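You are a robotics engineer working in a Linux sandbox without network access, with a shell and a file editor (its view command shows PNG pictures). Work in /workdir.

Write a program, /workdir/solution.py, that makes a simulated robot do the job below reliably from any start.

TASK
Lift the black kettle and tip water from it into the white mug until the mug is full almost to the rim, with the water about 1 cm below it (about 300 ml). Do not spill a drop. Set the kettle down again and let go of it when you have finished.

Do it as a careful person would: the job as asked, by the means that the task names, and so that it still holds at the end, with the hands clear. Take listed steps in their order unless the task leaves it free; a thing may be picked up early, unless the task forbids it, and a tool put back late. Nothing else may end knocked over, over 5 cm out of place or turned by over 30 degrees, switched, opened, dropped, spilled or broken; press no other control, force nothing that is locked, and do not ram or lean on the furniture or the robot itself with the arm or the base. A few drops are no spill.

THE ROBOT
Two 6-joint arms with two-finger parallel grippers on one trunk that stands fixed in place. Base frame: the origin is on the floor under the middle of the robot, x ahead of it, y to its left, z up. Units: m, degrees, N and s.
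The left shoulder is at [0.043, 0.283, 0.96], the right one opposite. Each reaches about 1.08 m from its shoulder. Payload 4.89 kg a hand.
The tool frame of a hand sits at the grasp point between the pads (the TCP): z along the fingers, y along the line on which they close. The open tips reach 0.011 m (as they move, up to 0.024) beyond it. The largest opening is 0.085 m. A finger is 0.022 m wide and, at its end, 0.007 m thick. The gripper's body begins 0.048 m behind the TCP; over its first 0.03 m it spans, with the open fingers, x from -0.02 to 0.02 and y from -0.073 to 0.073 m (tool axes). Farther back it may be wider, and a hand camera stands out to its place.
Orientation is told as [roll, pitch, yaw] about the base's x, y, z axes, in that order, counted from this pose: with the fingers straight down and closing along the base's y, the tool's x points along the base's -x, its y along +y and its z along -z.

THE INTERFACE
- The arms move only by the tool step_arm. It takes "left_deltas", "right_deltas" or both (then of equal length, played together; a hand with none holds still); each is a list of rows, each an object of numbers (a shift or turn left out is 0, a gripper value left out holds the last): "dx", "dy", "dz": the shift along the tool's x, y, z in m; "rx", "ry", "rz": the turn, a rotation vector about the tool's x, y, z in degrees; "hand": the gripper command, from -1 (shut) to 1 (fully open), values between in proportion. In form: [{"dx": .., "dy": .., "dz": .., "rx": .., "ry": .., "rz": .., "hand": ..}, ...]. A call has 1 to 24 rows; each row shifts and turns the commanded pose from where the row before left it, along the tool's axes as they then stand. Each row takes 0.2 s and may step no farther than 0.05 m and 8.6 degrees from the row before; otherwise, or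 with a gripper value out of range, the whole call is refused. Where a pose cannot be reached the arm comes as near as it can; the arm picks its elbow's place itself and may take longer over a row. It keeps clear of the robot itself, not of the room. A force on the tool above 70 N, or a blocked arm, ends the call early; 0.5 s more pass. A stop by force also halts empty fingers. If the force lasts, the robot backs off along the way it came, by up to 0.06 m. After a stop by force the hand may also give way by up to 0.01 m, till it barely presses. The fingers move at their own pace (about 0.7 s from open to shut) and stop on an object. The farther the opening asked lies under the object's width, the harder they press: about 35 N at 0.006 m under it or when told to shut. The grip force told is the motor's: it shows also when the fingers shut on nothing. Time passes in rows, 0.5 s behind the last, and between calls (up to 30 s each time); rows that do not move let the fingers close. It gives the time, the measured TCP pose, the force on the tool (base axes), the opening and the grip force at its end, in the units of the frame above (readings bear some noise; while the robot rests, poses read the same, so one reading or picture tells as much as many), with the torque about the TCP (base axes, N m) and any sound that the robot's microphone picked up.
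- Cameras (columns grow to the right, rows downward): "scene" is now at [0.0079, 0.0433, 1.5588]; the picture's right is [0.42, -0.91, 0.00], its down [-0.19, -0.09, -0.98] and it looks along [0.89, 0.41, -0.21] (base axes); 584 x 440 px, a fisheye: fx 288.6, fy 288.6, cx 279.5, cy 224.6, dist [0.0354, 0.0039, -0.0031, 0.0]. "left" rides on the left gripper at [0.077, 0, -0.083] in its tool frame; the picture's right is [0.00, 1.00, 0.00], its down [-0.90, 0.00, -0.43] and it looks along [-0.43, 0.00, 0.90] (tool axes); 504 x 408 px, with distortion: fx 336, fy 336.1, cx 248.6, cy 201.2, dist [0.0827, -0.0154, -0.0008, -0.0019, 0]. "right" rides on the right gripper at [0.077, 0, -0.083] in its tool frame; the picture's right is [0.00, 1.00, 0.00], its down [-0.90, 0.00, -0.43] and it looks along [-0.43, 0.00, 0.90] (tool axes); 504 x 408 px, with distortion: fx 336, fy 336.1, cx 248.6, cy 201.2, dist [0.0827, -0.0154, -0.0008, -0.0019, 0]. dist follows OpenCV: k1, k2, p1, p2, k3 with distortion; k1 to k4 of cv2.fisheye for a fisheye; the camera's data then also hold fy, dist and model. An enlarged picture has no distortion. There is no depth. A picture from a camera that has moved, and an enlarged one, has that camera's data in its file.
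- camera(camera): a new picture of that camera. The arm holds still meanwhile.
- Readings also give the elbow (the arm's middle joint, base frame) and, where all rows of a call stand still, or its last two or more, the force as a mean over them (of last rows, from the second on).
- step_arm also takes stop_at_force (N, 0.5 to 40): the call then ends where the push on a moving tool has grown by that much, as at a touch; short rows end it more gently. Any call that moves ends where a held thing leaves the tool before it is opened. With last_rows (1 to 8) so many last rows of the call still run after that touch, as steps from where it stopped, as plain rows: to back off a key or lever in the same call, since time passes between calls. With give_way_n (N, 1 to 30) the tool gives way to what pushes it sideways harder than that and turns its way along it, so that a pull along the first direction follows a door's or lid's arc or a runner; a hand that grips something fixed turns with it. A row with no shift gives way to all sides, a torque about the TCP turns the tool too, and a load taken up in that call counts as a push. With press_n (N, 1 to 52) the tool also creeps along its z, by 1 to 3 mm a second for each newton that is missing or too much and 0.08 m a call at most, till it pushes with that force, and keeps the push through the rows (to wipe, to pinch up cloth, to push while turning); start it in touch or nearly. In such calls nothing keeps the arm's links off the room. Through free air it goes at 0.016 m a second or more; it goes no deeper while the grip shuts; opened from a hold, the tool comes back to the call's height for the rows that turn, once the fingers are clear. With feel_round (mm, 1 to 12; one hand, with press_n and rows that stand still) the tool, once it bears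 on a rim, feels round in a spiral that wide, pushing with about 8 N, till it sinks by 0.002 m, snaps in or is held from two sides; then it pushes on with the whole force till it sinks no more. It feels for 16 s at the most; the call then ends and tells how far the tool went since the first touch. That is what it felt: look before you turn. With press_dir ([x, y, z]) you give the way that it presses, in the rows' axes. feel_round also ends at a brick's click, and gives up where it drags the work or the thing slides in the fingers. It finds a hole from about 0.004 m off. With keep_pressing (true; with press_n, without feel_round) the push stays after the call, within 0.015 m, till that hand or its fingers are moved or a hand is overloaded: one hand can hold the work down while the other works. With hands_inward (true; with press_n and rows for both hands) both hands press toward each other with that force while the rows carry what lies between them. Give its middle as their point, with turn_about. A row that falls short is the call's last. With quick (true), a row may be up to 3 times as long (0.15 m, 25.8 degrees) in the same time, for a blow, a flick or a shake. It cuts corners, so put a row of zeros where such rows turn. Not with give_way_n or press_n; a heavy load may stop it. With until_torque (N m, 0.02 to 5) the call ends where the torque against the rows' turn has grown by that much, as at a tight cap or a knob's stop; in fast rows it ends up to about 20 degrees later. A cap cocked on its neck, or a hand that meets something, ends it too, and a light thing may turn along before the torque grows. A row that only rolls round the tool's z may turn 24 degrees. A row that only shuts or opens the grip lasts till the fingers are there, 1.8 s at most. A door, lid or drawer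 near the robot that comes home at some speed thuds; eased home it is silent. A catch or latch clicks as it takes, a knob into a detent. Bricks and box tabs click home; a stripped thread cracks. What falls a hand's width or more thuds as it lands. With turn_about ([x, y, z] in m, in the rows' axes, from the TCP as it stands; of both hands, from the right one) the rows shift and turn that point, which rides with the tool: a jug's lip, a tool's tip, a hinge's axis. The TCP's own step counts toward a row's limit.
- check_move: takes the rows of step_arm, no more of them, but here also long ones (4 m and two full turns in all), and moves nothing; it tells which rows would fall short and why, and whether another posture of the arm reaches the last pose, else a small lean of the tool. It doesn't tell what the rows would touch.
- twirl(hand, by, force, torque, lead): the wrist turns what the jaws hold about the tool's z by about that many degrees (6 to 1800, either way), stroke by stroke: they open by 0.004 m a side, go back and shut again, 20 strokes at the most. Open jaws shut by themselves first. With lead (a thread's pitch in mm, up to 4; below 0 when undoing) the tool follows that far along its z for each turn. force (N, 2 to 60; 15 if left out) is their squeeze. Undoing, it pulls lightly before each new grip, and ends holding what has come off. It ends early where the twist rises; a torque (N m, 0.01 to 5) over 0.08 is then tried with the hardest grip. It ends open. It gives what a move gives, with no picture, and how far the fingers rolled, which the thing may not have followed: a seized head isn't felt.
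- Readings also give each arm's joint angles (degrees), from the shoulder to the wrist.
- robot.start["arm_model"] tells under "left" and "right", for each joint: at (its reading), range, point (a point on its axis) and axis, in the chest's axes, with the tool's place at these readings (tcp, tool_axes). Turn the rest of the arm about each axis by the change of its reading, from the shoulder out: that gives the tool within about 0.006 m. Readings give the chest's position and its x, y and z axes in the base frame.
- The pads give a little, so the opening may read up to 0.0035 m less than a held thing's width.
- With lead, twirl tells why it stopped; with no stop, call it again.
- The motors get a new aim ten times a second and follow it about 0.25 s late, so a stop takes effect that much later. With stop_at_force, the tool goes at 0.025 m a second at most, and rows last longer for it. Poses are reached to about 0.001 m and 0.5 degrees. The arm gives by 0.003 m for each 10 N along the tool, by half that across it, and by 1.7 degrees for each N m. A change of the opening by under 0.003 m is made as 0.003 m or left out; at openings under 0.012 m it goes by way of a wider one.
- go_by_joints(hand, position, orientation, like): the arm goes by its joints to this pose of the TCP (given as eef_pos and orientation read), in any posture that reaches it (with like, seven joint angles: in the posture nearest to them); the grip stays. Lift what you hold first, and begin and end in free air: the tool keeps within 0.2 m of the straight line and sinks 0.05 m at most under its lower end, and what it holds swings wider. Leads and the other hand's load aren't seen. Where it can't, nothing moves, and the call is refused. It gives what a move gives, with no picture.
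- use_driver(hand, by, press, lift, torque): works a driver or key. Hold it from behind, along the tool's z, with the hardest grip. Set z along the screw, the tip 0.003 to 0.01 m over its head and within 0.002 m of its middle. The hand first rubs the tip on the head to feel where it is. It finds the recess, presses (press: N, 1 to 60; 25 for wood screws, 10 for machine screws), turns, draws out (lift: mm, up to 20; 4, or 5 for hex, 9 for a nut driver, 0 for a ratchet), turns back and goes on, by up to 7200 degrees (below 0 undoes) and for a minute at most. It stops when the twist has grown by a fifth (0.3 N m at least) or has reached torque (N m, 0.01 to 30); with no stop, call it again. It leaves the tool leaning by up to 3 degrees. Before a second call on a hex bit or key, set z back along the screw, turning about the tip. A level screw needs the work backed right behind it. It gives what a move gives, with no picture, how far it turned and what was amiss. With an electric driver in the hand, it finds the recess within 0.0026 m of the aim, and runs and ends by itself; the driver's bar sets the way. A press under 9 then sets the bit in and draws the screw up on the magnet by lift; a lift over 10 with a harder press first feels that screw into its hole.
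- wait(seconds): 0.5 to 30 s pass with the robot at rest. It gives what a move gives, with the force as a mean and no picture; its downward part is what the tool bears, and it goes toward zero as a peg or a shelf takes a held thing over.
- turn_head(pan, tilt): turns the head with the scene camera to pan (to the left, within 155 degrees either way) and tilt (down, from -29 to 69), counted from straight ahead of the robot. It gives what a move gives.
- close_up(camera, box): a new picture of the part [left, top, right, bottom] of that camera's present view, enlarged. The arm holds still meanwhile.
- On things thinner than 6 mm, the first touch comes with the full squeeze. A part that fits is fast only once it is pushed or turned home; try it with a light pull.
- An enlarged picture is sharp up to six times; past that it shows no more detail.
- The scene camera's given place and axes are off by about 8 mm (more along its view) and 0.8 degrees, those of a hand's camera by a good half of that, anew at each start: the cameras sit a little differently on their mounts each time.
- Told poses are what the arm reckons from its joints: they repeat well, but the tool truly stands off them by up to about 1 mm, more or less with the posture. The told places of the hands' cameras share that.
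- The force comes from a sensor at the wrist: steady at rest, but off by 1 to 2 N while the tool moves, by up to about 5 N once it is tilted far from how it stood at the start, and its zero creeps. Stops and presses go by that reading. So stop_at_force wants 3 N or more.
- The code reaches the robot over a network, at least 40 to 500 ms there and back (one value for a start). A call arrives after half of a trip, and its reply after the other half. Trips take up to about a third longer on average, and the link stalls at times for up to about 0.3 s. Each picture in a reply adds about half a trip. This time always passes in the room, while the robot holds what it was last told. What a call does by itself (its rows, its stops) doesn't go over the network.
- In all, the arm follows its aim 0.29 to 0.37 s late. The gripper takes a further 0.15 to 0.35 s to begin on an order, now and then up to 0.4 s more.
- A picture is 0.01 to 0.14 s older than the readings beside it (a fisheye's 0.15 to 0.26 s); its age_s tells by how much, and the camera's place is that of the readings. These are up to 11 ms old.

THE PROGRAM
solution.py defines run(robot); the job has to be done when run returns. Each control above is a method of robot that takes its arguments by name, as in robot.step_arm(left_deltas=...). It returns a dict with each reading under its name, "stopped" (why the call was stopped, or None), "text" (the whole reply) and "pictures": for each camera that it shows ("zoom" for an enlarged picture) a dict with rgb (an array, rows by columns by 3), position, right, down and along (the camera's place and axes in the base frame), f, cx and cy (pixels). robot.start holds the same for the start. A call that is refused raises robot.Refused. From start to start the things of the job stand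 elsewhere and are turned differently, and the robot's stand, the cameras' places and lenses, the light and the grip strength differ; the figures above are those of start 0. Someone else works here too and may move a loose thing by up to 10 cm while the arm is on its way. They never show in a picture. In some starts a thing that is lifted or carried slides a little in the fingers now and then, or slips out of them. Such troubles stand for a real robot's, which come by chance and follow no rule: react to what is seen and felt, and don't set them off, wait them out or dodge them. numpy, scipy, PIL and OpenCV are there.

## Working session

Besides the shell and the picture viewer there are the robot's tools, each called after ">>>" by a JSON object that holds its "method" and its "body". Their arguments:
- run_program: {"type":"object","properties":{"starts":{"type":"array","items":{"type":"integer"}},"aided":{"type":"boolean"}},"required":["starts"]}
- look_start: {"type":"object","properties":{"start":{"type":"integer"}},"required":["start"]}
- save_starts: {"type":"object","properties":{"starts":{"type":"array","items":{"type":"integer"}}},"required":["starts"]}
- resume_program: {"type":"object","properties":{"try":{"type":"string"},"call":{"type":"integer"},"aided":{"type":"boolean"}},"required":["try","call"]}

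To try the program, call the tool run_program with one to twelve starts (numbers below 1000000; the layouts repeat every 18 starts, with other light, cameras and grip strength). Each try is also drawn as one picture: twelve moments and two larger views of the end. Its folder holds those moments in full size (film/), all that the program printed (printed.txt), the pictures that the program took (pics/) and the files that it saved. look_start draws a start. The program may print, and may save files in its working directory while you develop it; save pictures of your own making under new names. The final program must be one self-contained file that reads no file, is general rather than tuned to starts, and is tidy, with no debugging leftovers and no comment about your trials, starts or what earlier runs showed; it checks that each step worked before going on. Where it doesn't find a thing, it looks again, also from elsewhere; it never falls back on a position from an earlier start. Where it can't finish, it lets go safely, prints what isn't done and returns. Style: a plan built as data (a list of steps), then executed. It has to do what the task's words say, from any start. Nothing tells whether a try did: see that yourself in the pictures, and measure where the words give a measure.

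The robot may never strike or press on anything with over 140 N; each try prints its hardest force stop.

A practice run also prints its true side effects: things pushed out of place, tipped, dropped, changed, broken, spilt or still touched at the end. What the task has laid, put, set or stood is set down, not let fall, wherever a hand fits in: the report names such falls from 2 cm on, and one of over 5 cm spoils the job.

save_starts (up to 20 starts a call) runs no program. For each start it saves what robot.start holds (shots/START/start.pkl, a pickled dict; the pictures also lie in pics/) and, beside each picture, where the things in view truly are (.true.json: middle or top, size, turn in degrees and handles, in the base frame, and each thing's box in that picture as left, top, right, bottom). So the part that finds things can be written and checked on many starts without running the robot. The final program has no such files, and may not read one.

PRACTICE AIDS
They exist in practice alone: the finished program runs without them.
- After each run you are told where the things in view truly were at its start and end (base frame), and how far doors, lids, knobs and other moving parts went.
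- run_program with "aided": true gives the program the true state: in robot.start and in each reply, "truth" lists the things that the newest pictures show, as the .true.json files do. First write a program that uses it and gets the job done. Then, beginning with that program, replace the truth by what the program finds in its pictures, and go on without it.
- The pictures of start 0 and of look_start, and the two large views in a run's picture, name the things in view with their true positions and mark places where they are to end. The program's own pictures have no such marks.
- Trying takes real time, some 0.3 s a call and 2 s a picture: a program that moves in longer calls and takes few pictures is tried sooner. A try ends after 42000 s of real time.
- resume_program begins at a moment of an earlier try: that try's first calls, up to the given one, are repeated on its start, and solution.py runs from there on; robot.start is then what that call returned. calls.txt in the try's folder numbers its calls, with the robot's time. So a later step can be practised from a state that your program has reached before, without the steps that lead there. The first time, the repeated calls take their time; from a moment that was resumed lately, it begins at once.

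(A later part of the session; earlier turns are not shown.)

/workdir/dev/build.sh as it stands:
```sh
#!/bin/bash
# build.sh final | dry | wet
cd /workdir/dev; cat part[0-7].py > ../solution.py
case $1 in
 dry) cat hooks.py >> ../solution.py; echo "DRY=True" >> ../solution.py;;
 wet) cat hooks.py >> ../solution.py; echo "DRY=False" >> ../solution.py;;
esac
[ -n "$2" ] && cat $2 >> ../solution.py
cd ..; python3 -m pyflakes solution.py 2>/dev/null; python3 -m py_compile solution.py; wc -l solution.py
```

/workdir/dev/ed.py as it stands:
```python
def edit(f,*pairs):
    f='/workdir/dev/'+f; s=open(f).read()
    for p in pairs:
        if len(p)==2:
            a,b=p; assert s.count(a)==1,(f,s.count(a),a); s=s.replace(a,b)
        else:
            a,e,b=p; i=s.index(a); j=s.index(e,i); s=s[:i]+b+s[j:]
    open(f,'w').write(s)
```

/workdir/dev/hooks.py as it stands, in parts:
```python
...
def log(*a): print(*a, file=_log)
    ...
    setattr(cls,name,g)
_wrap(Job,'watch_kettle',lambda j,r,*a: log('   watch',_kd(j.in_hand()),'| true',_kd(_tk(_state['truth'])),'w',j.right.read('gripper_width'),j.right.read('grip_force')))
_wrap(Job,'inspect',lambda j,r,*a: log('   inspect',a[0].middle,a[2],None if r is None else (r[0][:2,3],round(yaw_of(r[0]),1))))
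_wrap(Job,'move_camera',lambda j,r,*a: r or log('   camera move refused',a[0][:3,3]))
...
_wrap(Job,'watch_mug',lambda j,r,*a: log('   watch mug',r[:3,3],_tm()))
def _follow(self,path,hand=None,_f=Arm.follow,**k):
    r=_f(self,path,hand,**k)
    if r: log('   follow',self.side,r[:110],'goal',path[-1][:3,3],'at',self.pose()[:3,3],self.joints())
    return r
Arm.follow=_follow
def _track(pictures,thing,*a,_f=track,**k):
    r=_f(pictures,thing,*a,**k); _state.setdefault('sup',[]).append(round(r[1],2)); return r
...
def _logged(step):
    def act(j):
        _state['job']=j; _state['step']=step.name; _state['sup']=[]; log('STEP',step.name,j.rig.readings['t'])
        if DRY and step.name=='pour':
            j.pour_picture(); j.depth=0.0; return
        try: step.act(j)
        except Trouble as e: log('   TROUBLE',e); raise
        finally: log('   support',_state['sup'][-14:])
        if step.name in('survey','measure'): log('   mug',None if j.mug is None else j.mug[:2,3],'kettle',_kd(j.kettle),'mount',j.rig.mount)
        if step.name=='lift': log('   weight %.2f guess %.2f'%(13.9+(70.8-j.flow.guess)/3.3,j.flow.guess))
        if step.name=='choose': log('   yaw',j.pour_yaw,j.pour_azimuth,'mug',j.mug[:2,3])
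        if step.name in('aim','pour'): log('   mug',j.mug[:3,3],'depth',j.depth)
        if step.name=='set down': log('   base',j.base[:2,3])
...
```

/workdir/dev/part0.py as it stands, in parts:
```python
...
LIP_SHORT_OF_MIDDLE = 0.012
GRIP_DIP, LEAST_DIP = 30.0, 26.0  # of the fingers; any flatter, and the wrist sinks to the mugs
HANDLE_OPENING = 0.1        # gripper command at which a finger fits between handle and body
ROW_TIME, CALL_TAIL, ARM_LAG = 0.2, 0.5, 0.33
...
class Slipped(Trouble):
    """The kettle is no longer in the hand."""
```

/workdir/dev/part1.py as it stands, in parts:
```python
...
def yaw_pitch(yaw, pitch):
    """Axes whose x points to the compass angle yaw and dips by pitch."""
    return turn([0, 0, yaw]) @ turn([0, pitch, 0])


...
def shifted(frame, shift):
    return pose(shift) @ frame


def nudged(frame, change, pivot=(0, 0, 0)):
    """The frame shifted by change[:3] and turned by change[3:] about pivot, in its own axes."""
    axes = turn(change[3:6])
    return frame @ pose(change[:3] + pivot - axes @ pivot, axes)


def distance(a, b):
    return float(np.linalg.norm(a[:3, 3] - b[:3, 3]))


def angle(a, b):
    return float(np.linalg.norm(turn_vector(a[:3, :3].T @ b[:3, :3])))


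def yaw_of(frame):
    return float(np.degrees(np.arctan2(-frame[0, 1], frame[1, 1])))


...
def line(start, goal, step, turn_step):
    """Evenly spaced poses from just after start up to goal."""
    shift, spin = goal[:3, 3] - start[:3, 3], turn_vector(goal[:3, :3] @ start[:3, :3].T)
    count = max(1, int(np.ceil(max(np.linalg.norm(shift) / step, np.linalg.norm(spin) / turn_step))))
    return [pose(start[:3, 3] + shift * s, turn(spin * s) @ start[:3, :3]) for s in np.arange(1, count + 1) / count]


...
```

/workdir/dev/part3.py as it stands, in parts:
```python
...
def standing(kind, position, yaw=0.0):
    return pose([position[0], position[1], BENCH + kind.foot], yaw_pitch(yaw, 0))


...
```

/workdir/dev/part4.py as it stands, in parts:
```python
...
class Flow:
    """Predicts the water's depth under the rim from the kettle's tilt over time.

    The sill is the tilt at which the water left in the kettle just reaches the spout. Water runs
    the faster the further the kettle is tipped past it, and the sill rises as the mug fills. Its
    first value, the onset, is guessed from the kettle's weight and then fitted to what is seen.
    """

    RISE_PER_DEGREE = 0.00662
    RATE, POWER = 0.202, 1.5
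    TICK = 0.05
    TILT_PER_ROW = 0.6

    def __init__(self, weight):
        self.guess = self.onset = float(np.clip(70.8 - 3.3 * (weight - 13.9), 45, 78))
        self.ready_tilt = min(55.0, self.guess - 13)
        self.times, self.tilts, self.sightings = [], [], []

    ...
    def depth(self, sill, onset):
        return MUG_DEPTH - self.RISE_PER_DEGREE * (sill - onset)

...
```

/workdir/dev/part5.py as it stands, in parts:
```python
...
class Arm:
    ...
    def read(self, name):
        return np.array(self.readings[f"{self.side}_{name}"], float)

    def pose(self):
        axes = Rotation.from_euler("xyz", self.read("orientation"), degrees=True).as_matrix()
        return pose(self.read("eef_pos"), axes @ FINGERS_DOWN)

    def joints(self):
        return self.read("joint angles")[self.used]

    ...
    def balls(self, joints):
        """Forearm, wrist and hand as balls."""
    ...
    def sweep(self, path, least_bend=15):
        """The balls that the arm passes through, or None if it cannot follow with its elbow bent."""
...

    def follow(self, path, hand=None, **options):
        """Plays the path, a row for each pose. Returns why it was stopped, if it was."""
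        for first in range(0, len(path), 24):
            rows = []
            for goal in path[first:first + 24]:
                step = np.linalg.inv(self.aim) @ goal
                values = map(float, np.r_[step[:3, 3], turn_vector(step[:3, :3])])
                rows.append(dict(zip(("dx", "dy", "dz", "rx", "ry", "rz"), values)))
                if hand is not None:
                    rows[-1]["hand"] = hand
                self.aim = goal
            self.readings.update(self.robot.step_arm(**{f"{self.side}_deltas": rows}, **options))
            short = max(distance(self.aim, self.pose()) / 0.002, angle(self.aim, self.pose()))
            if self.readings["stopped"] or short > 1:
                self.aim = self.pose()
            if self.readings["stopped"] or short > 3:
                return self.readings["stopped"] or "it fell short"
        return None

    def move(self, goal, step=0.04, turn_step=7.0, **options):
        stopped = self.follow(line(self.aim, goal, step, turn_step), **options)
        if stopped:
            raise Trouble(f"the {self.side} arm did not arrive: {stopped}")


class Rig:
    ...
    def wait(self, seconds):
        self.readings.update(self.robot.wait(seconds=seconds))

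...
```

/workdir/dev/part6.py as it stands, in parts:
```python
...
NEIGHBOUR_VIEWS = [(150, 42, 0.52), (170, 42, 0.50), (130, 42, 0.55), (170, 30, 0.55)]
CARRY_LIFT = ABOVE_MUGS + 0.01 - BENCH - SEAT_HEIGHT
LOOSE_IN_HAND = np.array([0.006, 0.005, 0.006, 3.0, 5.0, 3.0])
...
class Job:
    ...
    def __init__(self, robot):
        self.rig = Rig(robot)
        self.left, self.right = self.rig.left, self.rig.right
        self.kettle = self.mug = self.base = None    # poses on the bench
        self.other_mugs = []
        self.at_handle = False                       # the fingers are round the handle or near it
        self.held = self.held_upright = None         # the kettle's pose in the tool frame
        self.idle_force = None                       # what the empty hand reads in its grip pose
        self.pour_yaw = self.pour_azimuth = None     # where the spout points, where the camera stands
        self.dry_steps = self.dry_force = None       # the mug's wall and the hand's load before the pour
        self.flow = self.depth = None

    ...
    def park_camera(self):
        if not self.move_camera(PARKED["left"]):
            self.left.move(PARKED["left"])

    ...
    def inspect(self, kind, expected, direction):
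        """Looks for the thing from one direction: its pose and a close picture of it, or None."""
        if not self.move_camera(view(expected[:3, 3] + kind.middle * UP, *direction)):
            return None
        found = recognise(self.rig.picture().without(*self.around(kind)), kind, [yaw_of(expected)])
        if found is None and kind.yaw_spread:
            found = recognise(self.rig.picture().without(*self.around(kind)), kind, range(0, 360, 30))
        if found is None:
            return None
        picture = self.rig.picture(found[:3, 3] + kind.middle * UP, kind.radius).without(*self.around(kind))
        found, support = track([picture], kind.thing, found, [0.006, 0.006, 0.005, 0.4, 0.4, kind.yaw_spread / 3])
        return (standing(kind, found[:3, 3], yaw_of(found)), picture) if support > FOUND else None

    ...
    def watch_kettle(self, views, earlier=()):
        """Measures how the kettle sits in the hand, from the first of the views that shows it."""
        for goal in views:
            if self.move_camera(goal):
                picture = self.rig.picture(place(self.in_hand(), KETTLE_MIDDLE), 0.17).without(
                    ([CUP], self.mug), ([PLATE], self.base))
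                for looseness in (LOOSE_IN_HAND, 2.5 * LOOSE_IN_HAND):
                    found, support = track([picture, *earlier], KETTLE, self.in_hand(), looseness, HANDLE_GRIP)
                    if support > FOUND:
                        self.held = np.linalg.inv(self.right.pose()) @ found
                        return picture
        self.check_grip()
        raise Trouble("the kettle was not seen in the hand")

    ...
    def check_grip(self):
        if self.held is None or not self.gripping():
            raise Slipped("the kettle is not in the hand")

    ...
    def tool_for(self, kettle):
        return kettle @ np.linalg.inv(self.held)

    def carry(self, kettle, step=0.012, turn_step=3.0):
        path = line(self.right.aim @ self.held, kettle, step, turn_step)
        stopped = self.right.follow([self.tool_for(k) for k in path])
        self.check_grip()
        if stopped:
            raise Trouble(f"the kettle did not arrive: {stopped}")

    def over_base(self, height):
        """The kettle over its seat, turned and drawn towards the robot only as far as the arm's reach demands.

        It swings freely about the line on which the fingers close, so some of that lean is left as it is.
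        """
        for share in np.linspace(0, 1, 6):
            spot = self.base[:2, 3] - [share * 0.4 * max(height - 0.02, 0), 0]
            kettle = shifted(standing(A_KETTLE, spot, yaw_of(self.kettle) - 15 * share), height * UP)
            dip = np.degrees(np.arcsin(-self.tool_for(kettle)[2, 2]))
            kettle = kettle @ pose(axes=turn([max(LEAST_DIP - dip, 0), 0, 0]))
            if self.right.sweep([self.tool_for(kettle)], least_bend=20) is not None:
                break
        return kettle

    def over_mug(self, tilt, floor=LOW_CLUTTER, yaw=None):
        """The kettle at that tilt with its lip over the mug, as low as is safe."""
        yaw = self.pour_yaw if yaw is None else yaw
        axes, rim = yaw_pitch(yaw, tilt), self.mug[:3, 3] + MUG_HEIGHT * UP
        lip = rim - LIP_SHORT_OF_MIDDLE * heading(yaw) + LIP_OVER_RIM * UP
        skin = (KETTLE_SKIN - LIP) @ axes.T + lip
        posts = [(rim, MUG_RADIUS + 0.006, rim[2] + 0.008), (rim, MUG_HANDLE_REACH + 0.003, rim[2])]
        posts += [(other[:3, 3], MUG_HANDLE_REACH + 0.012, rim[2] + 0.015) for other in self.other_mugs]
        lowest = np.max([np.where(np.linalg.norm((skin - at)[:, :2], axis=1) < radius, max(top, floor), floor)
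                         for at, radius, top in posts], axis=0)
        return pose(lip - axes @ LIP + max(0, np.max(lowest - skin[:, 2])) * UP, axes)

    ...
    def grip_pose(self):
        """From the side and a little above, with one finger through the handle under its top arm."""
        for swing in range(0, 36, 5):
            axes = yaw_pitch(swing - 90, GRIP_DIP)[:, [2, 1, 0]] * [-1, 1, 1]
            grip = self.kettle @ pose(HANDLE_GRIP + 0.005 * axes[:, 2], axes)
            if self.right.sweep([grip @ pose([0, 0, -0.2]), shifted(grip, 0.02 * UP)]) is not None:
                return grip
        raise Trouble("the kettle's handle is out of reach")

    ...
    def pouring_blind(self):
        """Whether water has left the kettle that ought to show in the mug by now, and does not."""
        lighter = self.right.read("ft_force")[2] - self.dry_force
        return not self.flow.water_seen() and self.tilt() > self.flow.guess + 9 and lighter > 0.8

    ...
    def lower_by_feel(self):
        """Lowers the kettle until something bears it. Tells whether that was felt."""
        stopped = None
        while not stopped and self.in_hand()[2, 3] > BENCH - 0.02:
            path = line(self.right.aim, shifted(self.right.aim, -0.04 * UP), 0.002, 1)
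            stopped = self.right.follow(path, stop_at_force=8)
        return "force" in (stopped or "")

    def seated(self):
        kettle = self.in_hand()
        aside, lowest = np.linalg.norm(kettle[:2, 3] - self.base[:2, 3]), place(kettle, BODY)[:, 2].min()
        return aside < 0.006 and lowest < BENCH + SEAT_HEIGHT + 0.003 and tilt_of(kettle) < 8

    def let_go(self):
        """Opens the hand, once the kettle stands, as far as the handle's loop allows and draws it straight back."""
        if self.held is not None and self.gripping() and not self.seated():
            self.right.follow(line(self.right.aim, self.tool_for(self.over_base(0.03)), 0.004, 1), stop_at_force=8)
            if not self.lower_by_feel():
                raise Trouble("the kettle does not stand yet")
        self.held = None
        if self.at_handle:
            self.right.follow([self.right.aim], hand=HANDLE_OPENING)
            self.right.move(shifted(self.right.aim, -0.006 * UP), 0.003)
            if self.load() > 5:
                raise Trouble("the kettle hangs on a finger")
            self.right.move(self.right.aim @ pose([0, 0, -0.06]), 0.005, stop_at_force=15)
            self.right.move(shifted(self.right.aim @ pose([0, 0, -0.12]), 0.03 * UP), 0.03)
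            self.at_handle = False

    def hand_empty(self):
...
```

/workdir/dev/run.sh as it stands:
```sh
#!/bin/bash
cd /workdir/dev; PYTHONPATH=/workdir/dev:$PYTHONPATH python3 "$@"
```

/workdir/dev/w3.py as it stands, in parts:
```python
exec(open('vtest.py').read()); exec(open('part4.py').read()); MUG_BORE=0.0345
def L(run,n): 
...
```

```bash
cd /workdir/dev; cat > /tmp/e.py <<'E'
from ed import edit
edit('part0.py',('GRIP_DIP, LEAST_DIP','HANDLE_OPENING =','LEAST_DIP = 25.0            # of the fingers; any flatter, and the forearm sinks onto the mugs\n'))
edit('part6.py',
('CARRY_LIFT =','''# Ways to grip the handle, the steadiest first, the others for more reach: swing, dip, depth.
GRIPS = [(0, 30, 0.005), (1, 29, 0.003), (2, 28, 0.002), (3, 27, 0.001), (6, 27, 0.001), (15, 27, 0.001)]
CARRY_LIFT ='''),
('    def over_base(self','    def over_mug','''    def over_base(self, height):
        """The kettle over its seat, drawn towards the robot only as far as the arm's reach demands.

        It swings freely about the line on which the fingers close, so some of that lean is left as it is.
        """
        for back in np.linspace(0, 0.003 + 0.4 * max(height - 0.02, 0), 7):
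            kettle = shifted(standing(A_KETTLE, self.base[:2, 3] - [back, 0], yaw_of(self.kettle) + 3), height * UP)
            dip = np.degrees(np.arcsin(-self.tool_for(kettle)[2, 2]))
            kettle = nudged(kettle, np.r_[0, 0, 0, max(LEAST_DIP - dip, 0), 0, 0], 0.06 * UP)
            if self.right.sweep([self.tool_for(kettle)], least_bend=13) is not None:
                break
        return kettle

'''),
('        for swing in range(0, 36, 5):','            if self.right.sweep([grip','''        for swing, dip, depth in GRIPS:
            axes = yaw_pitch(swing - 90, dip)[:, [2, 1, 0]] * [-1, 1, 1]
            grip = self.kettle @ pose(HANDLE_GRIP + depth * axes[:, 2], axes)
'''),
('        path = line(self.right.aim @ self.held, kettle, step, turn_step)','        self.check_grip()','''        path = [self.tool_for(k) for k in line(self.right.aim @ self.held, kettle, step, turn_step)]
        swept = self.right.sweep(path, least_bend=0)
        if swept is not None and gap(swept, self.left.balls(self.left.joints())) < 0.01:
            self.park_camera()
        stopped = self.right.follow(path)
'''),
('''        if self.at_handle:
            self.right.follow([self.right.aim], hand=HANDLE_OPENING)''','''        if self.at_handle:
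            self.park_camera()
            self.right.follow([self.right.aim], hand=HANDLE_OPENING)'''),
('''            self.right.move(shifted(self.right.aim @ pose([0, 0, -0.12]), 0.03 * UP), 0.03)
            self.at_handle = False
''','''            self.at_handle = False
            self.right.move(shifted(self.right.aim @ pose([0, 0, -0.12]), 0.03 * UP), 0.03)
'''),
('-0.006 * UP), 0.003','-0.005 * UP), 0.003'),
('aside < 0.006 and','aside < 0.007 and'))
edit('hooks.py',("'w',j.right.read('gripper_width'),j.right.read('grip_force')))\n_wrap(Job,'inspect'","'w',j.right.read('gripper_width'),j.right.read('grip_force'),'dip %.1f'%np.degrees(np.arcsin(-j.right.pose()[2,2])),j.right.joints()[[2,4]]))\n_wrap(Job,'inspect'"),
("def _follow(self,path,hand=None,_f=Arm.follow,**k):\n    r=_f(self,path,hand,**k)\n","def _follow(self,path,hand=None,_f=Arm.follow,**k):\n    r=_f(self,path,hand,**k)\n    for l in self.readings.get('text','').split('\\n'):\n        if ':' not in l[:40] and not l.startswith('right joints') and not l.startswith('left joints') or 'lean' in l or 'sound' in l: log('   TEXT',l[:150])\n"))
E
./run.sh /tmp/e.py; ./build.sh dry; awk 'length>120' part*.py
```

```text
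1245 solution.py
```

>>> {"method": "run_program", "body": {"starts": [102,109,120,127,138,145,156,163], "aided": true}}

```text
start 102: the program ran to its end; ended at 133 s after 83 calls; force stops 0; side effects: none; picture: runs/018_start102/film.png
truly, at the start (base frame, m): kettle middle [1.03, 0.077, 0.994], turned -90.0 degrees; mug middle [0.688, 0.048, 0.927], turned -153.0 degrees; microwave power dial middle [0.62, 0.397, 1.074], turned to 180.0 degrees (shut 0.0, open 180.0); microwave timer dial middle [0.62, 0.397, 0.977], turned to -0.0 degrees (shut 0.0, open 300.0)
truly, at the end (base frame, m): kettle middle [1.034, 0.075, 0.994], turned -88.0 degrees; mug middle [0.688, 0.048, 0.927], turned -153.0 degrees; microwave power dial middle [0.62, 0.397, 1.074], turned to 180.0 degrees (shut 0.0, open 180.0); microwave timer dial middle [0.62, 0.397, 0.977], turned to -0.0 degrees (shut 0.0, open 300.0)
truly, parts that move: microwave power dial turns from 0 (shut) to 180 (open) degrees: 180 at the start, 180 to 180 on the way, 180 at the end; microwave timer dial turns from 0 (shut) to 300 (open) degrees: -0 at the start, -0 to -0 on the way, -0 at the end; kettle switch turns from 0 (shut) to 14 (open) degrees: 0 at the start, 0 to 0 on the way, 0 at the end; kettle lid turns from 0 (shut) to 82 (open) degrees: -0 at the start, -0 to -0 on the way, -0 at the end; microwave turntable turns from 0 (shut) to 90 (open) degrees: 0 at the start, 0 to 0 on the way, 0 at the end; microwave door turns from 0 (shut) to 100 (open) degrees: 0 at the start, 0 to 0 on the way, 0 at the end
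Done: the water stands 0 mm under the rim.

start 109: the program ran to its end; ended at 160 s after 80 calls; force stops 0; side effects: none; picture: runs/018_start109/film.png
truly, at the start (base frame, m): kettle middle [1.03, 0.077, 0.994], turned -90.0 degrees; mug middle [0.792, 0.141, 0.927], turned 17.0 degrees; microwave power dial middle [0.62, 0.397, 1.074], turned to 180.0 degrees (shut 0.0, open 180.0); microwave timer dial middle [0.62, 0.397, 0.977], turned to -0.0 degrees (shut 0.0, open 300.0)
truly, at the end (base frame, m): kettle middle [1.033, 0.077, 0.994], turned -85.0 degrees; mug middle [0.792, 0.141, 0.927], turned 17.0 degrees; microwave power dial middle [0.62, 0.397, 1.074], turned to 180.0 degrees (shut 0.0, open 180.0); microwave timer dial middle [0.62, 0.397, 0.977], turned to -0.0 degrees (shut 0.0, open 300.0); microwave door middle [0.648, 0.626, 1.021], turned to 0.0 degrees (shut 0.0, open 100.0)
truly, parts that move: microwave power dial turns from 0 (shut) to 180 (open) degrees: 180 at the start, 180 to 180 on the way, 180 at the end; microwave timer dial turns from 0 (shut) to 300 (open) degrees: -0 at the start, -0 to -0 on the way, -0 at the end; kettle lid turns from 0 (shut) to 82 (open) degrees: -0 at the start, -0 to -0 on the way, -0 at the end; microwave door turns from 0 (shut) to 100 (open) degrees: 0 at the start, 0 to 0 on the way, 0 at the end; kettle switch turns from 0 (shut) to 14 (open) degrees: 0 at the start, 0 to 0 on the way, 0 at the end; microwave turntable turns from 0 (shut) to 90 (open) degrees: 0 at the start, 0 to 0 on the way, 0 at the end
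Could not take the hands clear: the right arm did not arrive: it fell short
Done: the water stands 0 mm under the rim.

start 120: the program ran to its end; ended at 135 s after 84 calls; force stops 0; side effects: none; picture: runs/018_start120/film.png
truly, at the start (base frame, m): kettle middle [1.03, 0.077, 0.994], turned -90.0 degrees; mug middle [0.688, 0.048, 0.927], turned -153.0 degrees; microwave power dial middle [0.62, 0.397, 1.074], turned to 180.0 degrees (shut 0.0, open 180.0); microwave timer dial middle [0.62, 0.397, 0.977], turned to -0.0 degrees (shut 0.0, open 300.0); microwave door middle [0.648, 0.626, 1.021], turned to 0.0 degrees (shut 0.0, open 100.0)
truly, at the end (base frame, m): kettle middle [1.035, 0.079, 0.994], turned -87.0 degrees; mug middle [0.688, 0.048, 0.927], turned -153.0 degrees; microwave power dial middle [0.62, 0.397, 1.074], turned to 180.0 degrees (shut 0.0, open 180.0); microwave timer dial middle [0.62, 0.397, 0.977], turned to -0.0 degrees (shut 0.0, open 300.0)
truly, parts that move: microwave power dial turns from 0 (shut) to 180 (open) degrees: 180 at the start, 180 to 180 on the way, 180 at the end; microwave timer dial turns from 0 (shut) to 300 (open) degrees: -0 at the start, -0 to -0 on the way, -0 at the end; microwave door turns from 0 (shut) to 100 (open) degrees: 0 at the start, 0 to 0 on the way, 0 at the end; kettle switch turns from 0 (shut) to 14 (open) degrees: 0 at the start, 0 to 0 on the way, 0 at the end; kettle lid turns from 0 (shut) to 82 (open) degrees: -0 at the start, -0 to -0 on the way, -0 at the end; microwave turntable turns from 0 (shut) to 90 (open) degrees: 0 at the start, 0 to 0 on the way, 0 at the end
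Done: the water stands 0 mm under the rim.

start 127: the program ran to its end; ended at 138 s after 81 calls; force stops 0; side effects: none; picture: runs/018_start127/film.png
truly, at the start (base frame, m): kettle middle [1.03, 0.077, 0.994], turned -90.0 degrees; mug middle [0.792, 0.141, 0.927], turned 17.0 degrees; microwave power dial middle [0.62, 0.397, 1.074], turned to 180.0 degrees (shut 0.0, open 180.0); microwave timer dial middle [0.62, 0.397, 0.977], turned to -0.0 degrees (shut 0.0, open 300.0)
truly, at the end (base frame, m): kettle middle [1.032, 0.077, 0.994], turned -86.0 degrees; mug middle [0.792, 0.141, 0.927], turned 17.0 degrees; microwave power dial middle [0.62, 0.397, 1.074], turned to 180.0 degrees (shut 0.0, open 180.0); microwave timer dial middle [0.62, 0.397, 0.977], turned to -0.0 degrees (shut 0.0, open 300.0)
truly, parts that move: microwave power dial turns from 0 (shut) to 180 (open) degrees: 180 at the start, 180 to 180 on the way, 180 at the end; microwave timer dial turns from 0 (shut) to 300 (open) degrees: -0 at the start, -0 to -0 on the way, -0 at the end; microwave door turns from 0 (shut) to 100 (open) degrees: 0 at the start, 0 to 0 on the way, 0 at the end; kettle lid turns from 0 (shut) to 82 (open) degrees: -0 at the start, -0 to -0 on the way, -0 at the end; kettle switch turns from 0 (shut) to 14 (open) degrees: 0 at the start, 0 to 0 on the way, 0 at the end; microwave turntable turns from 0 (shut) to 90 (open) degrees: 0 at the start, 0 to 0 on the way, 0 at the end
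Done: the water stands 0 mm under the rim.

start 138: the program ran to its end; ended at 147 s after 80 calls; force stops 0; side effects: none; picture: runs/018_start138/film.png
truly, at the start (base frame, m): kettle middle [1.03, 0.077, 0.994], turned -90.0 degrees; mug middle [0.688, 0.048, 0.927], turned -153.0 degrees; microwave power dial middle [0.62, 0.397, 1.074], turned to 180.0 degrees (shut 0.0, open 180.0)
truly, at the end (base frame, m): kettle middle [1.033, 0.076, 0.994], turned -87.0 degrees; mug middle [0.688, 0.048, 0.927], turned -153.0 degrees; microwave power dial middle [0.62, 0.397, 1.074], turned to 180.0 degrees (shut 0.0, open 180.0); microwave timer dial middle [0.62, 0.397, 0.977], turned to -0.0 degrees (shut 0.0, open 300.0)
truly, parts that move: microwave power dial turns from 0 (shut) to 180 (open) degrees: 180 at the start, 180 to 180 on the way, 180 at the end; microwave timer dial turns from 0 (shut) to 300 (open) degrees: -0 at the start, -0 to -0 on the way, -0 at the end; kettle switch turns from 0 (shut) to 14 (open) degrees: 0 at the start, 0 to 0 on the way, 0 at the end; kettle lid turns from 0 (shut) to 82 (open) degrees: -0 at the start, -0 to -0 on the way, -0 at the end; microwave door turns from 0 (shut) to 100 (open) degrees: 0 at the start, 0 to 0 on the way, 0 at the end
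Done: the water stands 0 mm under the rim.

start 145: the program ran to its end; ended at 141 s after 79 calls; force stops 0; side effects: none; picture: runs/018_start145/film.png
truly, at the start (base frame, m): kettle middle [1.03, 0.077, 0.994], turned -90.0 degrees; mug middle [0.792, 0.141, 0.927], turned 17.0 degrees; microwave power dial middle [0.62, 0.397, 1.074], turned to 180.0 degrees (shut 0.0, open 180.0)
truly, at the end (base frame, m): kettle middle [1.031, 0.078, 0.994], turned -88.0 degrees; mug middle [0.792, 0.141, 0.927], turned 17.0 degrees; microwave power dial middle [0.62, 0.397, 1.074], turned to 180.0 degrees (shut 0.0, open 180.0); microwave timer dial middle [0.62, 0.397, 0.977], turned to -0.0 degrees (shut 0.0, open 300.0)
truly, parts that move: microwave power dial turns from 0 (shut) to 180 (open) degrees: 180 at the start, 180 to 180 on the way, 180 at the end; microwave timer dial turns from 0 (shut) to 300 (open) degrees: -0 at the start, -0 to -0 on the way, -0 at the end; microwave door turns from 0 (shut) to 100 (open) degrees: 0 at the start, 0 to 0 on the way, 0 at the end; kettle lid turns from 0 (shut) to 82 (open) degrees: -0 at the start, -0 to -0 on the way, -0 at the end; kettle switch turns from 0 (shut) to 14 (open) degrees: 0 at the start, 0 to 0 on the way, 0 at the end; microwave turntable turns from 0 (shut) to 90 (open) degrees: 0 at the start, 0 to 0 on the way, 0 at the end
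Done: the water stands 0 mm under the rim.

start 156: the program ran to its end; ended at 143 s after 88 calls; force stops 0; side effects: none; picture: runs/018_start156/film.png
truly, at the start (base frame, m): kettle middle [1.03, 0.077, 0.994], turned -90.0 degrees; mug middle [0.688, 0.048, 0.927], turned -153.0 degrees; microwave power dial middle [0.62, 0.397, 1.074], turned to 180.0 degrees (shut 0.0, open 180.0)
truly, at the end (base frame, m): kettle middle [1.034, 0.077, 0.994], turned -82.0 degrees; mug middle [0.688, 0.048, 0.927], turned -153.0 degrees; microwave power dial middle [0.62, 0.397, 1.074], turned to 180.0 degrees (shut 0.0, open 180.0); microwave timer dial middle [0.62, 0.397, 0.977], turned to -0.0 degrees (shut 0.0, open 300.0)
truly, parts that move: microwave power dial turns from 0 (shut) to 180 (open) degrees: 180 at the start, 180 to 180 on the way, 180 at the end; microwave timer dial turns from 0 (shut) to 300 (open) degrees: -0 at the start, -0 to -0 on the way, -0 at the end; kettle switch turns from 0 (shut) to 14 (open) degrees: 0 at the start, 0 to 0 on the way, 0 at the end; kettle lid turns from 0 (shut) to 82 (open) degrees: -0 at the start, -0 to -0 on the way, -0 at the end; microwave door turns from 0 (shut) to 100 (open) degrees: 0 at the start, 0 to 0 on the way, 0 at the end
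Could not set the kettle on its base: the check failed
Done: the water stands 0 mm under the rim.

start 163: the program ran to its end; ended at 136 s after 79 calls; force stops 0; side effects: none; picture: runs/018_start163/film.png
truly, at the start (base frame, m): kettle middle [1.03, 0.077, 0.994], turned -90.0 degrees; mug middle [0.792, 0.141, 0.927], turned 17.0 degrees; microwave power dial middle [0.62, 0.397, 1.074], turned to 180.0 degrees (shut 0.0, open 180.0); microwave timer dial middle [0.62, 0.397, 0.977], turned to -0.0 degrees (shut 0.0, open 300.0)
truly, at the end (base frame, m): kettle middle [1.036, 0.079, 0.994], turned -87.0 degrees; mug middle [0.792, 0.141, 0.927], turned 17.0 degrees; microwave power dial middle [0.62, 0.397, 1.074], turned to 180.0 degrees (shut 0.0, open 180.0); microwave timer dial middle [0.62, 0.397, 0.977], turned to -0.0 degrees (shut 0.0, open 300.0)
truly, parts that move: microwave power dial turns from 0 (shut) to 180 (open) degrees: 180 at the start, 180 to 180 on the way, 180 at the end; microwave timer dial turns from 0 (shut) to 300 (open) degrees: -0 at the start, -0 to -0 on the way, -0 at the end; kettle lid turns from 0 (shut) to 82 (open) degrees: -0 at the start, -0 to -0 on the way, -0 at the end; microwave door turns from 0 (shut) to 100 (open) degrees: 0 at the start, 0 to 0 on the way, 0 at the end; kettle switch turns from 0 (shut) to 14 (open) degrees: 0 at the start, 0 to 0 on the way, 0 at the end; microwave turntable turns from 0 (shut) to 90 (open) degrees: 0 at the start, 0 to 0 on the way, 0 at the end
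Done: the water stands 0 mm under the rim.
```

```bash
cd /workdir; for s in 102 109 120 156 163; do echo == $s; sed -n '/STEP lift/,/STEP choose/p;/STEP take back/,$p' runs/018_start$s/log.txt | sed -e 's/ lip \[[^]]*\]//g' -e 's/watch.*| true//' -e 's/stopped in row.*goal/stop goal/' | grep -v -E "support|inspect|STEP|base|weight" | cut -c1-150; done; grep -h TEXT runs/018*/log.txt | sort | uniq -c | sort -rn | head
```

```text
== 102
   load 14.25
    foot [1.0162 0.0984 0.9316] y99.6 t2.7 r2.8 w 0.0283 30.7 dip 27.8 [ 13.9 102.5]
    foot [1.0009 0.1056 1.0136] y94.6 t0.7 r1.6 w 0.0287 31.2 dip 25.4 [ 15.5 108.8]
    foot [1.001  0.1031 1.0142] y93.0 t1.9 r2.3 w 0.0273 30.7 dip 24.9 [ 16.6 111. ]
    foot [1.0209 0.1043 0.9542] y93.0 t0.8 r2.0 w 0.0276 30.9 dip 24.9 [ 16.4 109.6]
    foot [1.028 0.106 0.913] y92.9 t0.5 r2.1 w 0.0276 30.7 dip 25.0 [ 17.3 109.1]
    foot [1.027  0.1067 0.9161] y93.1 t0.0 r2.1 w 0.0276 31.1 dip 25.1 [ 18.2 108.8]
   follow right stop goal [ 1.0277 -0.0126  1.0208] at [ 1.0276 -0.0145  1.0444] [ 19.5  72.7  21.6 158.  108.2  14.6]
   felt True F [  0.7  -2.1 -13.8] -4.62 joints [ 19.5  72.7  21.6 158.  108.2  14.6]
    foot [1.0307 0.1099 0.8984] y92.5 t-1.1 r1.0 w 0.0273 30.9 dip 24.9 [ 21.6 108.2]
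   load -0.17
END 133.0
== 109
   load 14.01
    foot [1.0162 0.086  0.9259] y99.5 t6.6 r3.4 w 0.0312 22.5 dip 28.2 [ 13.4 101.9]
    foot [0.9997 0.1026 1.0123] y95.1 t1.7 r2.4 w 0.0319 23.4 dip 25.4 [ 17.2 106.1]
    foot [1.005  0.1006 1.0128] y93.9 t3.5 r2.9 w 0.0304 23.1 dip 25.1 [ 14.8 107.3]
    foot [1.0255 0.1067 0.9547] y93.3 t0.6 r2.9 w 0.0308 22.7 dip 25.1 [ 14.7 105.8]
    foot [1.0247 0.1076 0.9148] y93.5 t0.3 r2.8 w 0.0308 22.7 dip 25.0 [ 21.6 105.6]
   follow right stop goal [ 1.0282 -0.0122  1.0181] at [ 1.0268 -0.0115  1.0417] [ 19.   71.4  24.7 160.5 104.9  20.7]
   felt True F [  0.5   2.2 -10.8] 0.23 joints [ 19.   71.4  24.7 160.5 104.9  20.7]
    foot [1.0292 0.1111 0.8985] y91.9 t-0.8 r1.6 w 0.0308 21.8 dip 24.8 [ 24.7 104.9]
   load 0.47
   follow right it fell short goal [ 0.33 -0.4   1.27] at [ 0.3291 -0.394   1.2759] [-23.8 -29.6  91.   61.7  90.4 -23.3]
   TROUBLE the right arm did not arrive: it fell short
END 159.4
== 120
   load 15.21
    foot [1.0169 0.086  0.9267] y98.3 t6.6 r3.6 w 0.0315 21.7 dip 28.0 [ 14.  102.1]
    foot [0.9984 0.1026 1.0135] y95.1 t1.7 r3.0 w 0.0329 21.6 dip 25.1 [ 17.5 105.5]
    foot [1.0069 0.1028 1.0148] y94.9 t2.3 r2.4 w 0.0315 21.8 dip 24.7 [ 12.4 106.9]
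    foot [1.0247 0.1084 0.9567] y93.1 t-0.2 r2.4 w 0.0315 22.3 dip 24.7 [ 14.2 107.4]
    foot [1.0282 0.11   0.9164] y92.8 t-0.4 r2.5 w 0.0315 21.6 dip 25.0 [ 17.6 107.1]
    foot [1.0276 0.111  0.9185] y93.2 t-0.6 r2.3 w 0.0315 21.8 dip 24.8 [ 18.3 106.3]
    foot [1.0255 0.1095 0.9155] y93.2 t-0.2 r2.5 w 0.032 21.4 dip 24.8 [ 19.5 106.8]
   follow right stop goal [ 1.0291 -0.0111  1.0184] at [ 1.0272 -0.0111  1.0424] [ 19.4  72.4  22.6 159.  106.5  21.6]
   felt True F [ 3.4 -0.3 -8.9] 1.47 joints [ 19.4  72.4  22.6 159.  106.5  21.6]
    foot [1.0309 0.1121 0.8984] y91.6 t-1.1 r1.2 w 0.0315 22.1 dip 24.9 [ 22.6 106.5]
   load 0.82
END 135.3
== 156
   load 14.13
    foot [1.0194 0.087  0.9272] y100.7 t6.2 r3.0 w 0.0314 22.8 dip 26.8 [ 15.5 100.5]
    foot [0.9998 0.1007 1.0106] y94.6 t2.2 r2.9 w 0.0327 23.1 dip 25.0 [ 19.  106.9]
    foot [1.0089 0.0997 1.0122] y90.9 t3.9 r4.3 w 0.0314 22.4 dip 25.0 [ 15.1 107.8]
    foot [1.0255 0.1068 0.9551] y92.9 t0.6 r4.3 w 0.0317 22.7 dip 24.9 [ 17.7 103.2]
    foot [1.0251 0.1097 0.9162] y92.8 t-0.1 r4.4 w 0.0317 23.1 dip 24.9 [ 23.4 102.7]
   follow right stop goal [ 1.0288 -0.0136  1.0183] at [ 1.0288 -0.0122  1.0425] [ 18.2  70.7  26.3 161.8 101.6  21.8]
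   felt True F [ -2.8   0.2 -10.3] -1.85 joints [ 18.2  70.7  26.3 161.8 101.6  21.8]
    foot [1.0319 0.1144 0.9002] y91.2 t-1.9 r2.7 w 0.0314 22.8 dip 24.6 [ 26.3 101.6]
    foot [1.0192 0.1033 0.952 ] y94.4 t2.0 r4.6 w 0.032 23.0 dip 25.2 [ 21.5 101.4]
    foot [1.024  0.1074 0.9146] y93.1 t0.3 r4.6 w 0.032 22.8 dip 25.2 [ 24.1 101.9]
   follow right stop goal [ 1.0287 -0.0136  1.0185] at [ 1.0282 -0.0139  1.0432] [ 17.9  70.   27.3 162.1 100.8  21.6]
   felt True F [ -2.3   0.1 -13.8] -1.85 joints [ 17.9  70.   27.3 162.1 100.8  21.6]
    foot [1.0299 0.1116 0.8998] y91.5 t-1.2 r3.0 w 0.0317 23.0 dip 24.8 [ 27.3 100.8]
   load -0.47
END 143.0
== 163
   load 14.17
    foot [1.0183 0.0977 0.9331] y99.2 t2.6 r3.0 w 0.0292 27.0 dip 28.0 [ 14.7 101.9]
    foot [0.9998 0.1062 1.0157] y95.0 t0.4 r2.2 w 0.0295 26.6 dip 25.4 [ 17.7 108. ]
    foot [1.     0.1037 1.0133] y93.4 t2.0 r2.5 w 0.0281 26.9 dip 24.9 [ 18.9 110.2]
    foot [1.0239 0.1091 0.9554] y93.0 t-0.0 r2.6 w 0.0284 27.1 dip 24.9 [ 14.4 109. ]
    foot [1.0271 0.1099 0.9158] y92.8 t-0.3 r2.5 w 0.0284 26.1 dip 25.0 [ 18.8 108.6]
   follow right stop goal [ 1.0257 -0.0117  1.0196] at [ 1.0258 -0.0093  1.0432] [ 19.8  72.8  21.9 158.9 107.9  16.3]
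   felt True F [ 1.6  3.2 -8.3] 1.42 joints [ 19.8  72.8  21.9 158.9 107.9  16.3]
    foot [1.0308 0.1146 0.8984] y92.5 t-1.5 r1.2 w 0.0284 27.2 dip 24.4 [ 21.9 107.9]
   load -0.10
END 136.3
```

```bash
cd /workdir/dev; cat > /tmp/e.py <<'E'
from ed import edit
edit('part5.py',
('            short = max(distance(self.aim','        return None\n\n    def move','''            stopped = self.readings["stopped"]
            if not stopped and self.shortfall() > 3:
                self.readings.update(self.robot.wait(seconds=0.5))
            short = self.shortfall()
            if stopped or short > 1:
                self.aim = self.pose()
            if stopped or short > 3:
                return stopped or "it fell short"
'''),
('    def follow(self','''    def shortfall(self):
        """How far the tool stands from its aim, in units of what is usual."""
        return max(distance(self.aim, self.pose()) / 0.002, angle(self.aim, self.pose()))

    def follow(self'''))
edit('part4.py',('        self.guess = self.onset =','        self.ready_tilt','''        surplus = weight - self.USUAL_WEIGHT
        surplus *= surplus ** 2 / (surplus ** 2 + 1)    # a fraction of a newton is mostly sensor noise
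        self.guess = self.onset = float(np.clip(self.USUAL_ONSET - self.DEGREES_PER_NEWTON * surplus, 45, 78))
'''),
('    RISE_PER_DEGREE =','    USUAL_WEIGHT, USUAL_ONSET, DEGREES_PER_NEWTON = 14.1, 70.7, 3.3    # with half a litre in the kettle\n    RISE_PER_DEGREE ='))
edit('part6.py',('self.flow.guess + 9 and lighter > 0.8','self.flow.guess + 10 and lighter > 1.2'),
('stopped = self.right.follow(path, stop_at_force=8)','stopped = self.right.follow(path, stop_at_force=6)'))
edit('hooks.py',("log('   weight %.2f guess %.2f'%(13.9+(70.8-j.flow.guess)/3.3,j.flow.guess))","log('   guess %.2f'%j.flow.guess)"))
E
./run.sh /tmp/e.py
cat > faults.py <<'E'
_once=set()
def _faulty(step):
    def act(j):
        first=step.name not in _once; _once.add(step.name)
        if first and step.name=='take': j.kettle=shifted(j.kettle,[-0.03,-0.05,0]); log('FAULT kettle')
        if first and step.name=='bring': j.mug=shifted(j.mug,[-0.04,0.06,0]); log('FAULT mug')
        if first and step.name=='pour': j.mug=shifted(j.mug,[0.015,0.01,0]); log('FAULT mug in pour')
        if first and step.name=='choose': log('FAULT slipped'); raise Slipped('injected')
        step.act(j)
    return step._replace(act=act)
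PLAN=[_faulty(s) for s in PLAN]
E
./build.sh dry faults.py; awk 'length>120' part*.py
```

```text
1266 solution.py
```

>>> {"method": "run_program", "body": {"starts": [103,114,120,121], "aided": true}}

```text
start 103: the program ran to its end; ended at 329 s after 191 calls; force stops 0; side effects: none; picture: runs/019_start103/film.png
truly, at the start (base frame, m): kettle middle [1.03, -0.023, 0.994], turned -90.0 degrees; mug middle [0.819, -0.048, 0.927], turned -156.0 degrees; microwave power dial middle [0.62, 0.296, 1.074], turned to 180.0 degrees (shut 0.0, open 180.0); microwave timer dial middle [0.62, 0.296, 0.977], turned to -0.0 degrees (shut 0.0, open 300.0)
truly, at the end (base frame, m): kettle middle [1.035, -0.02, 0.994], turned -82.0 degrees; mug middle [0.819, -0.048, 0.927], turned -156.0 degrees; microwave power dial middle [0.62, 0.296, 1.074], turned to 180.0 degrees (shut 0.0, open 180.0); microwave door middle [0.648, 0.526, 1.021], turned to 0.0 degrees (shut 0.0, open 100.0); microwave timer dial middle [0.62, 0.296, 0.977], turned to -0.0 degrees (shut 0.0, open 300.0)
truly, parts that move: microwave power dial turns from 0 (shut) to 180 (open) degrees: 180 at the start, 180 to 180 on the way, 180 at the end; microwave timer dial turns from 0 (shut) to 300 (open) degrees: -0 at the start, -0 to -0 on the way, -0 at the end; microwave door turns from 0 (shut) to 100 (open) degrees: 0 at the start, 0 to 0 on the way, 0 at the end; kettle lid turns from 0 (shut) to 82 (open) degrees: -0 at the start, -0 to -0 on the way, -0 at the end; kettle switch turns from 0 (shut) to 14 (open) degrees: 0 at the start, 0 to 0 on the way, 0 at the end; worktop joint sample loose half slides from 0 (shut) to 6 (open) mm: -0 at the start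, -0 to -0 on the way, -0 at the end
Could not take the kettle's handle: the kettle is not where it was
Could not choose a side to pour from: injected
Could not bring the kettle over the mug: the mug is not where it was
Could not fill the mug: the mug is not where it was
Done: the water stands 0 mm under the rim.

start 114: the program ran to its end; ended at 331 s after 190 calls; force stops 0; side effects: none; picture: runs/019_start114/film.png
truly, at the start (base frame, m): kettle middle [0.98, 0.027, 0.994], turned -90.0 degrees; mug middle [0.823, -0.024, 0.927], turned -74.0 degrees; microwave power dial middle [0.57, 0.347, 1.074], turned to 180.0 degrees (shut 0.0, open 180.0); microwave timer dial middle [0.57, 0.347, 0.977], turned to -0.0 degrees (shut 0.0, open 300.0)
truly, at the end (base frame, m): kettle middle [0.98, 0.028, 0.994], turned -82.0 degrees; mug middle [0.823, -0.024, 0.927], turned -74.0 degrees; microwave power dial middle [0.57, 0.347, 1.074], turned to 180.0 degrees (shut 0.0, open 180.0); microwave timer dial middle [0.57, 0.347, 0.977], turned to -0.0 degrees (shut 0.0, open 300.0); microwave door middle [0.598, 0.576, 1.021], turned to 0.0 degrees (shut 0.0, open 100.0)
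truly, parts that move: microwave power dial turns from 0 (shut) to 180 (open) degrees: 180 at the start, 180 to 180 on the way, 180 at the end; microwave timer dial turns from 0 (shut) to 300 (open) degrees: -0 at the start, -0 to -0 on the way, -0 at the end; microwave door turns from 0 (shut) to 100 (open) degrees: 0 at the start, 0 to 0 on the way, 0 at the end; kettle lid turns from 0 (shut) to 82 (open) degrees: -0 at the start, -0 to -0 on the way, -0 at the end; kettle switch turns from 0 (shut) to 14 (open) degrees: 0 at the start, 0 to 0 on the way, 0 at the end; microwave turntable turns from 0 (shut) to 90 (open) degrees: 0 at the start, 0 to 0 on the way, 0 at the end
Could not take the kettle's handle: the kettle is not where it was
Could not choose a side to pour from: injected
Could not bring the kettle over the mug: the mug is not where it was
Could not fill the mug: the mug is not where it was
Done: the water stands 0 mm under the rim.

start 120: the program ran to its end; ended at 390 s after 235 calls; force stops 0; side effects: kettle tipped; spilled 10 ml or g; something was spilt; picture: runs/019_start120/film.png
truly, at the start (base frame, m): kettle middle [1.03, 0.077, 0.994], turned -90.0 degrees; mug middle [0.688, 0.048, 0.927], turned -153.0 degrees; microwave power dial middle [0.62, 0.397, 1.074], turned to 180.0 degrees (shut 0.0, open 180.0); microwave timer dial middle [0.62, 0.397, 0.977], turned to -0.0 degrees (shut 0.0, open 300.0); microwave door middle [0.648, 0.626, 1.021], turned to 0.0 degrees (shut 0.0, open 100.0)
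truly, at the end (base frame, m): kettle middle [1.061, -0.042, 1.014], turned 176.0 degrees; mug middle [0.688, 0.048, 0.927], turned -153.0 degrees; microwave power dial middle [0.62, 0.397, 1.074], turned to 180.0 degrees (shut 0.0, open 180.0); microwave timer dial middle [0.62, 0.397, 0.977], turned to -0.0 degrees (shut 0.0, open 300.0); microwave door middle [0.648, 0.626, 1.021], turned to 0.0 degrees (shut 0.0, open 100.0)
truly, parts that move: microwave power dial turns from 0 (shut) to 180 (open) degrees: 180 at the start, 180 to 180 on the way, 180 at the end; microwave timer dial turns from 0 (shut) to 300 (open) degrees: -0 at the start, -0 to -0 on the way, -0 at the end; microwave door turns from 0 (shut) to 100 (open) degrees: 0 at the start, 0 to 0 on the way, 0 at the end; kettle switch turns from 0 (shut) to 14 (open) degrees: 0 at the start, 0 to 0 on the way, -0 at the end; kettle lid turns from 0 (shut) to 82 (open) degrees: -0 at the start, -0 to -0 on the way, -0 at the end; microwave turntable turns from 0 (shut) to 90 (open) degrees: 0 at the start, 0 to 0 on the way, 0 at the end
Could not take the kettle's handle: the kettle is not where it was
Could not choose a side to pour from: injected
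Could not bring the kettle over the mug: the mug is not where it was
Could not fill the mug: the mug is not where it was
Could not carry the kettle back: the kettle was not seen in the hand
Could not carry the kettle back: the kettle was not seen in the hand
Could not carry the kettle back: the kettle was not seen in the hand
Could not set the kettle on its base: the kettle did not arrive: it fell short
Could not set the kettle on its base: the kettle was not seen in the hand
Could not set the kettle on its base: the kettle was not seen in the hand
Not done: carry the kettle back; set the kettle on its base

start 121: the program ran to its end; ended at 348 s after 190 calls; force stops 0; side effects: none; picture: runs/019_start121/film.png
truly, at the start (base frame, m): kettle middle [1.03, -0.023, 0.994], turned -90.0 degrees; mug middle [0.819, -0.048, 0.927], turned -156.0 degrees; microwave power dial middle [0.62, 0.296, 1.074], turned to 180.0 degrees (shut 0.0, open 180.0); microwave timer dial middle [0.62, 0.296, 0.977], turned to -0.0 degrees (shut 0.0, open 300.0); mug middle [0.77, -0.354, 0.927], turned 80.0 degrees; mug middle [0.81, -0.224, 0.927], turned 40.0 degrees
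truly, at the end (base frame, m): kettle middle [1.031, -0.023, 0.994], turned -83.0 degrees; mug middle [0.819, -0.048, 0.927], turned -156.0 degrees; microwave power dial middle [0.62, 0.296, 1.074], turned to 180.0 degrees (shut 0.0, open 180.0); microwave door middle [0.648, 0.526, 1.021], turned to 0.0 degrees (shut 0.0, open 100.0); microwave timer dial middle [0.62, 0.296, 0.977], turned to -0.0 degrees (shut 0.0, open 300.0)
truly, parts that move: microwave power dial turns from 0 (shut) to 180 (open) degrees: 180 at the start, 180 to 180 on the way, 180 at the end; microwave timer dial turns from 0 (shut) to 300 (open) degrees: -0 at the start, -0 to -0 on the way, -0 at the end; microwave door turns from 0 (shut) to 100 (open) degrees: 0 at the start, 0 to 0 on the way, 0 at the end; kettle lid turns from 0 (shut) to 82 (open) degrees: -0 at the start, -0 to -0 on the way, -0 at the end; kettle switch turns from 0 (shut) to 14 (open) degrees: 0 at the start, 0 to 0 on the way, 0 at the end; microwave turntable turns from 0 (shut) to 90 (open) degrees: 0 at the start, 0 to 0 on the way, 0 at the end; worktop joint sample loose half slides from 0 (shut) to 6 (open) mm: -0 at the start, -0 to -0 on the way, -0 at the end
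Could not take the kettle's handle: the kettle is not where it was
Could not choose a side to pour from: injected
Could not bring the kettle over the mug: the mug is not where it was
Could not fill the mug: the mug is not where it was
Done: the water stands 0 mm under the rim.
```

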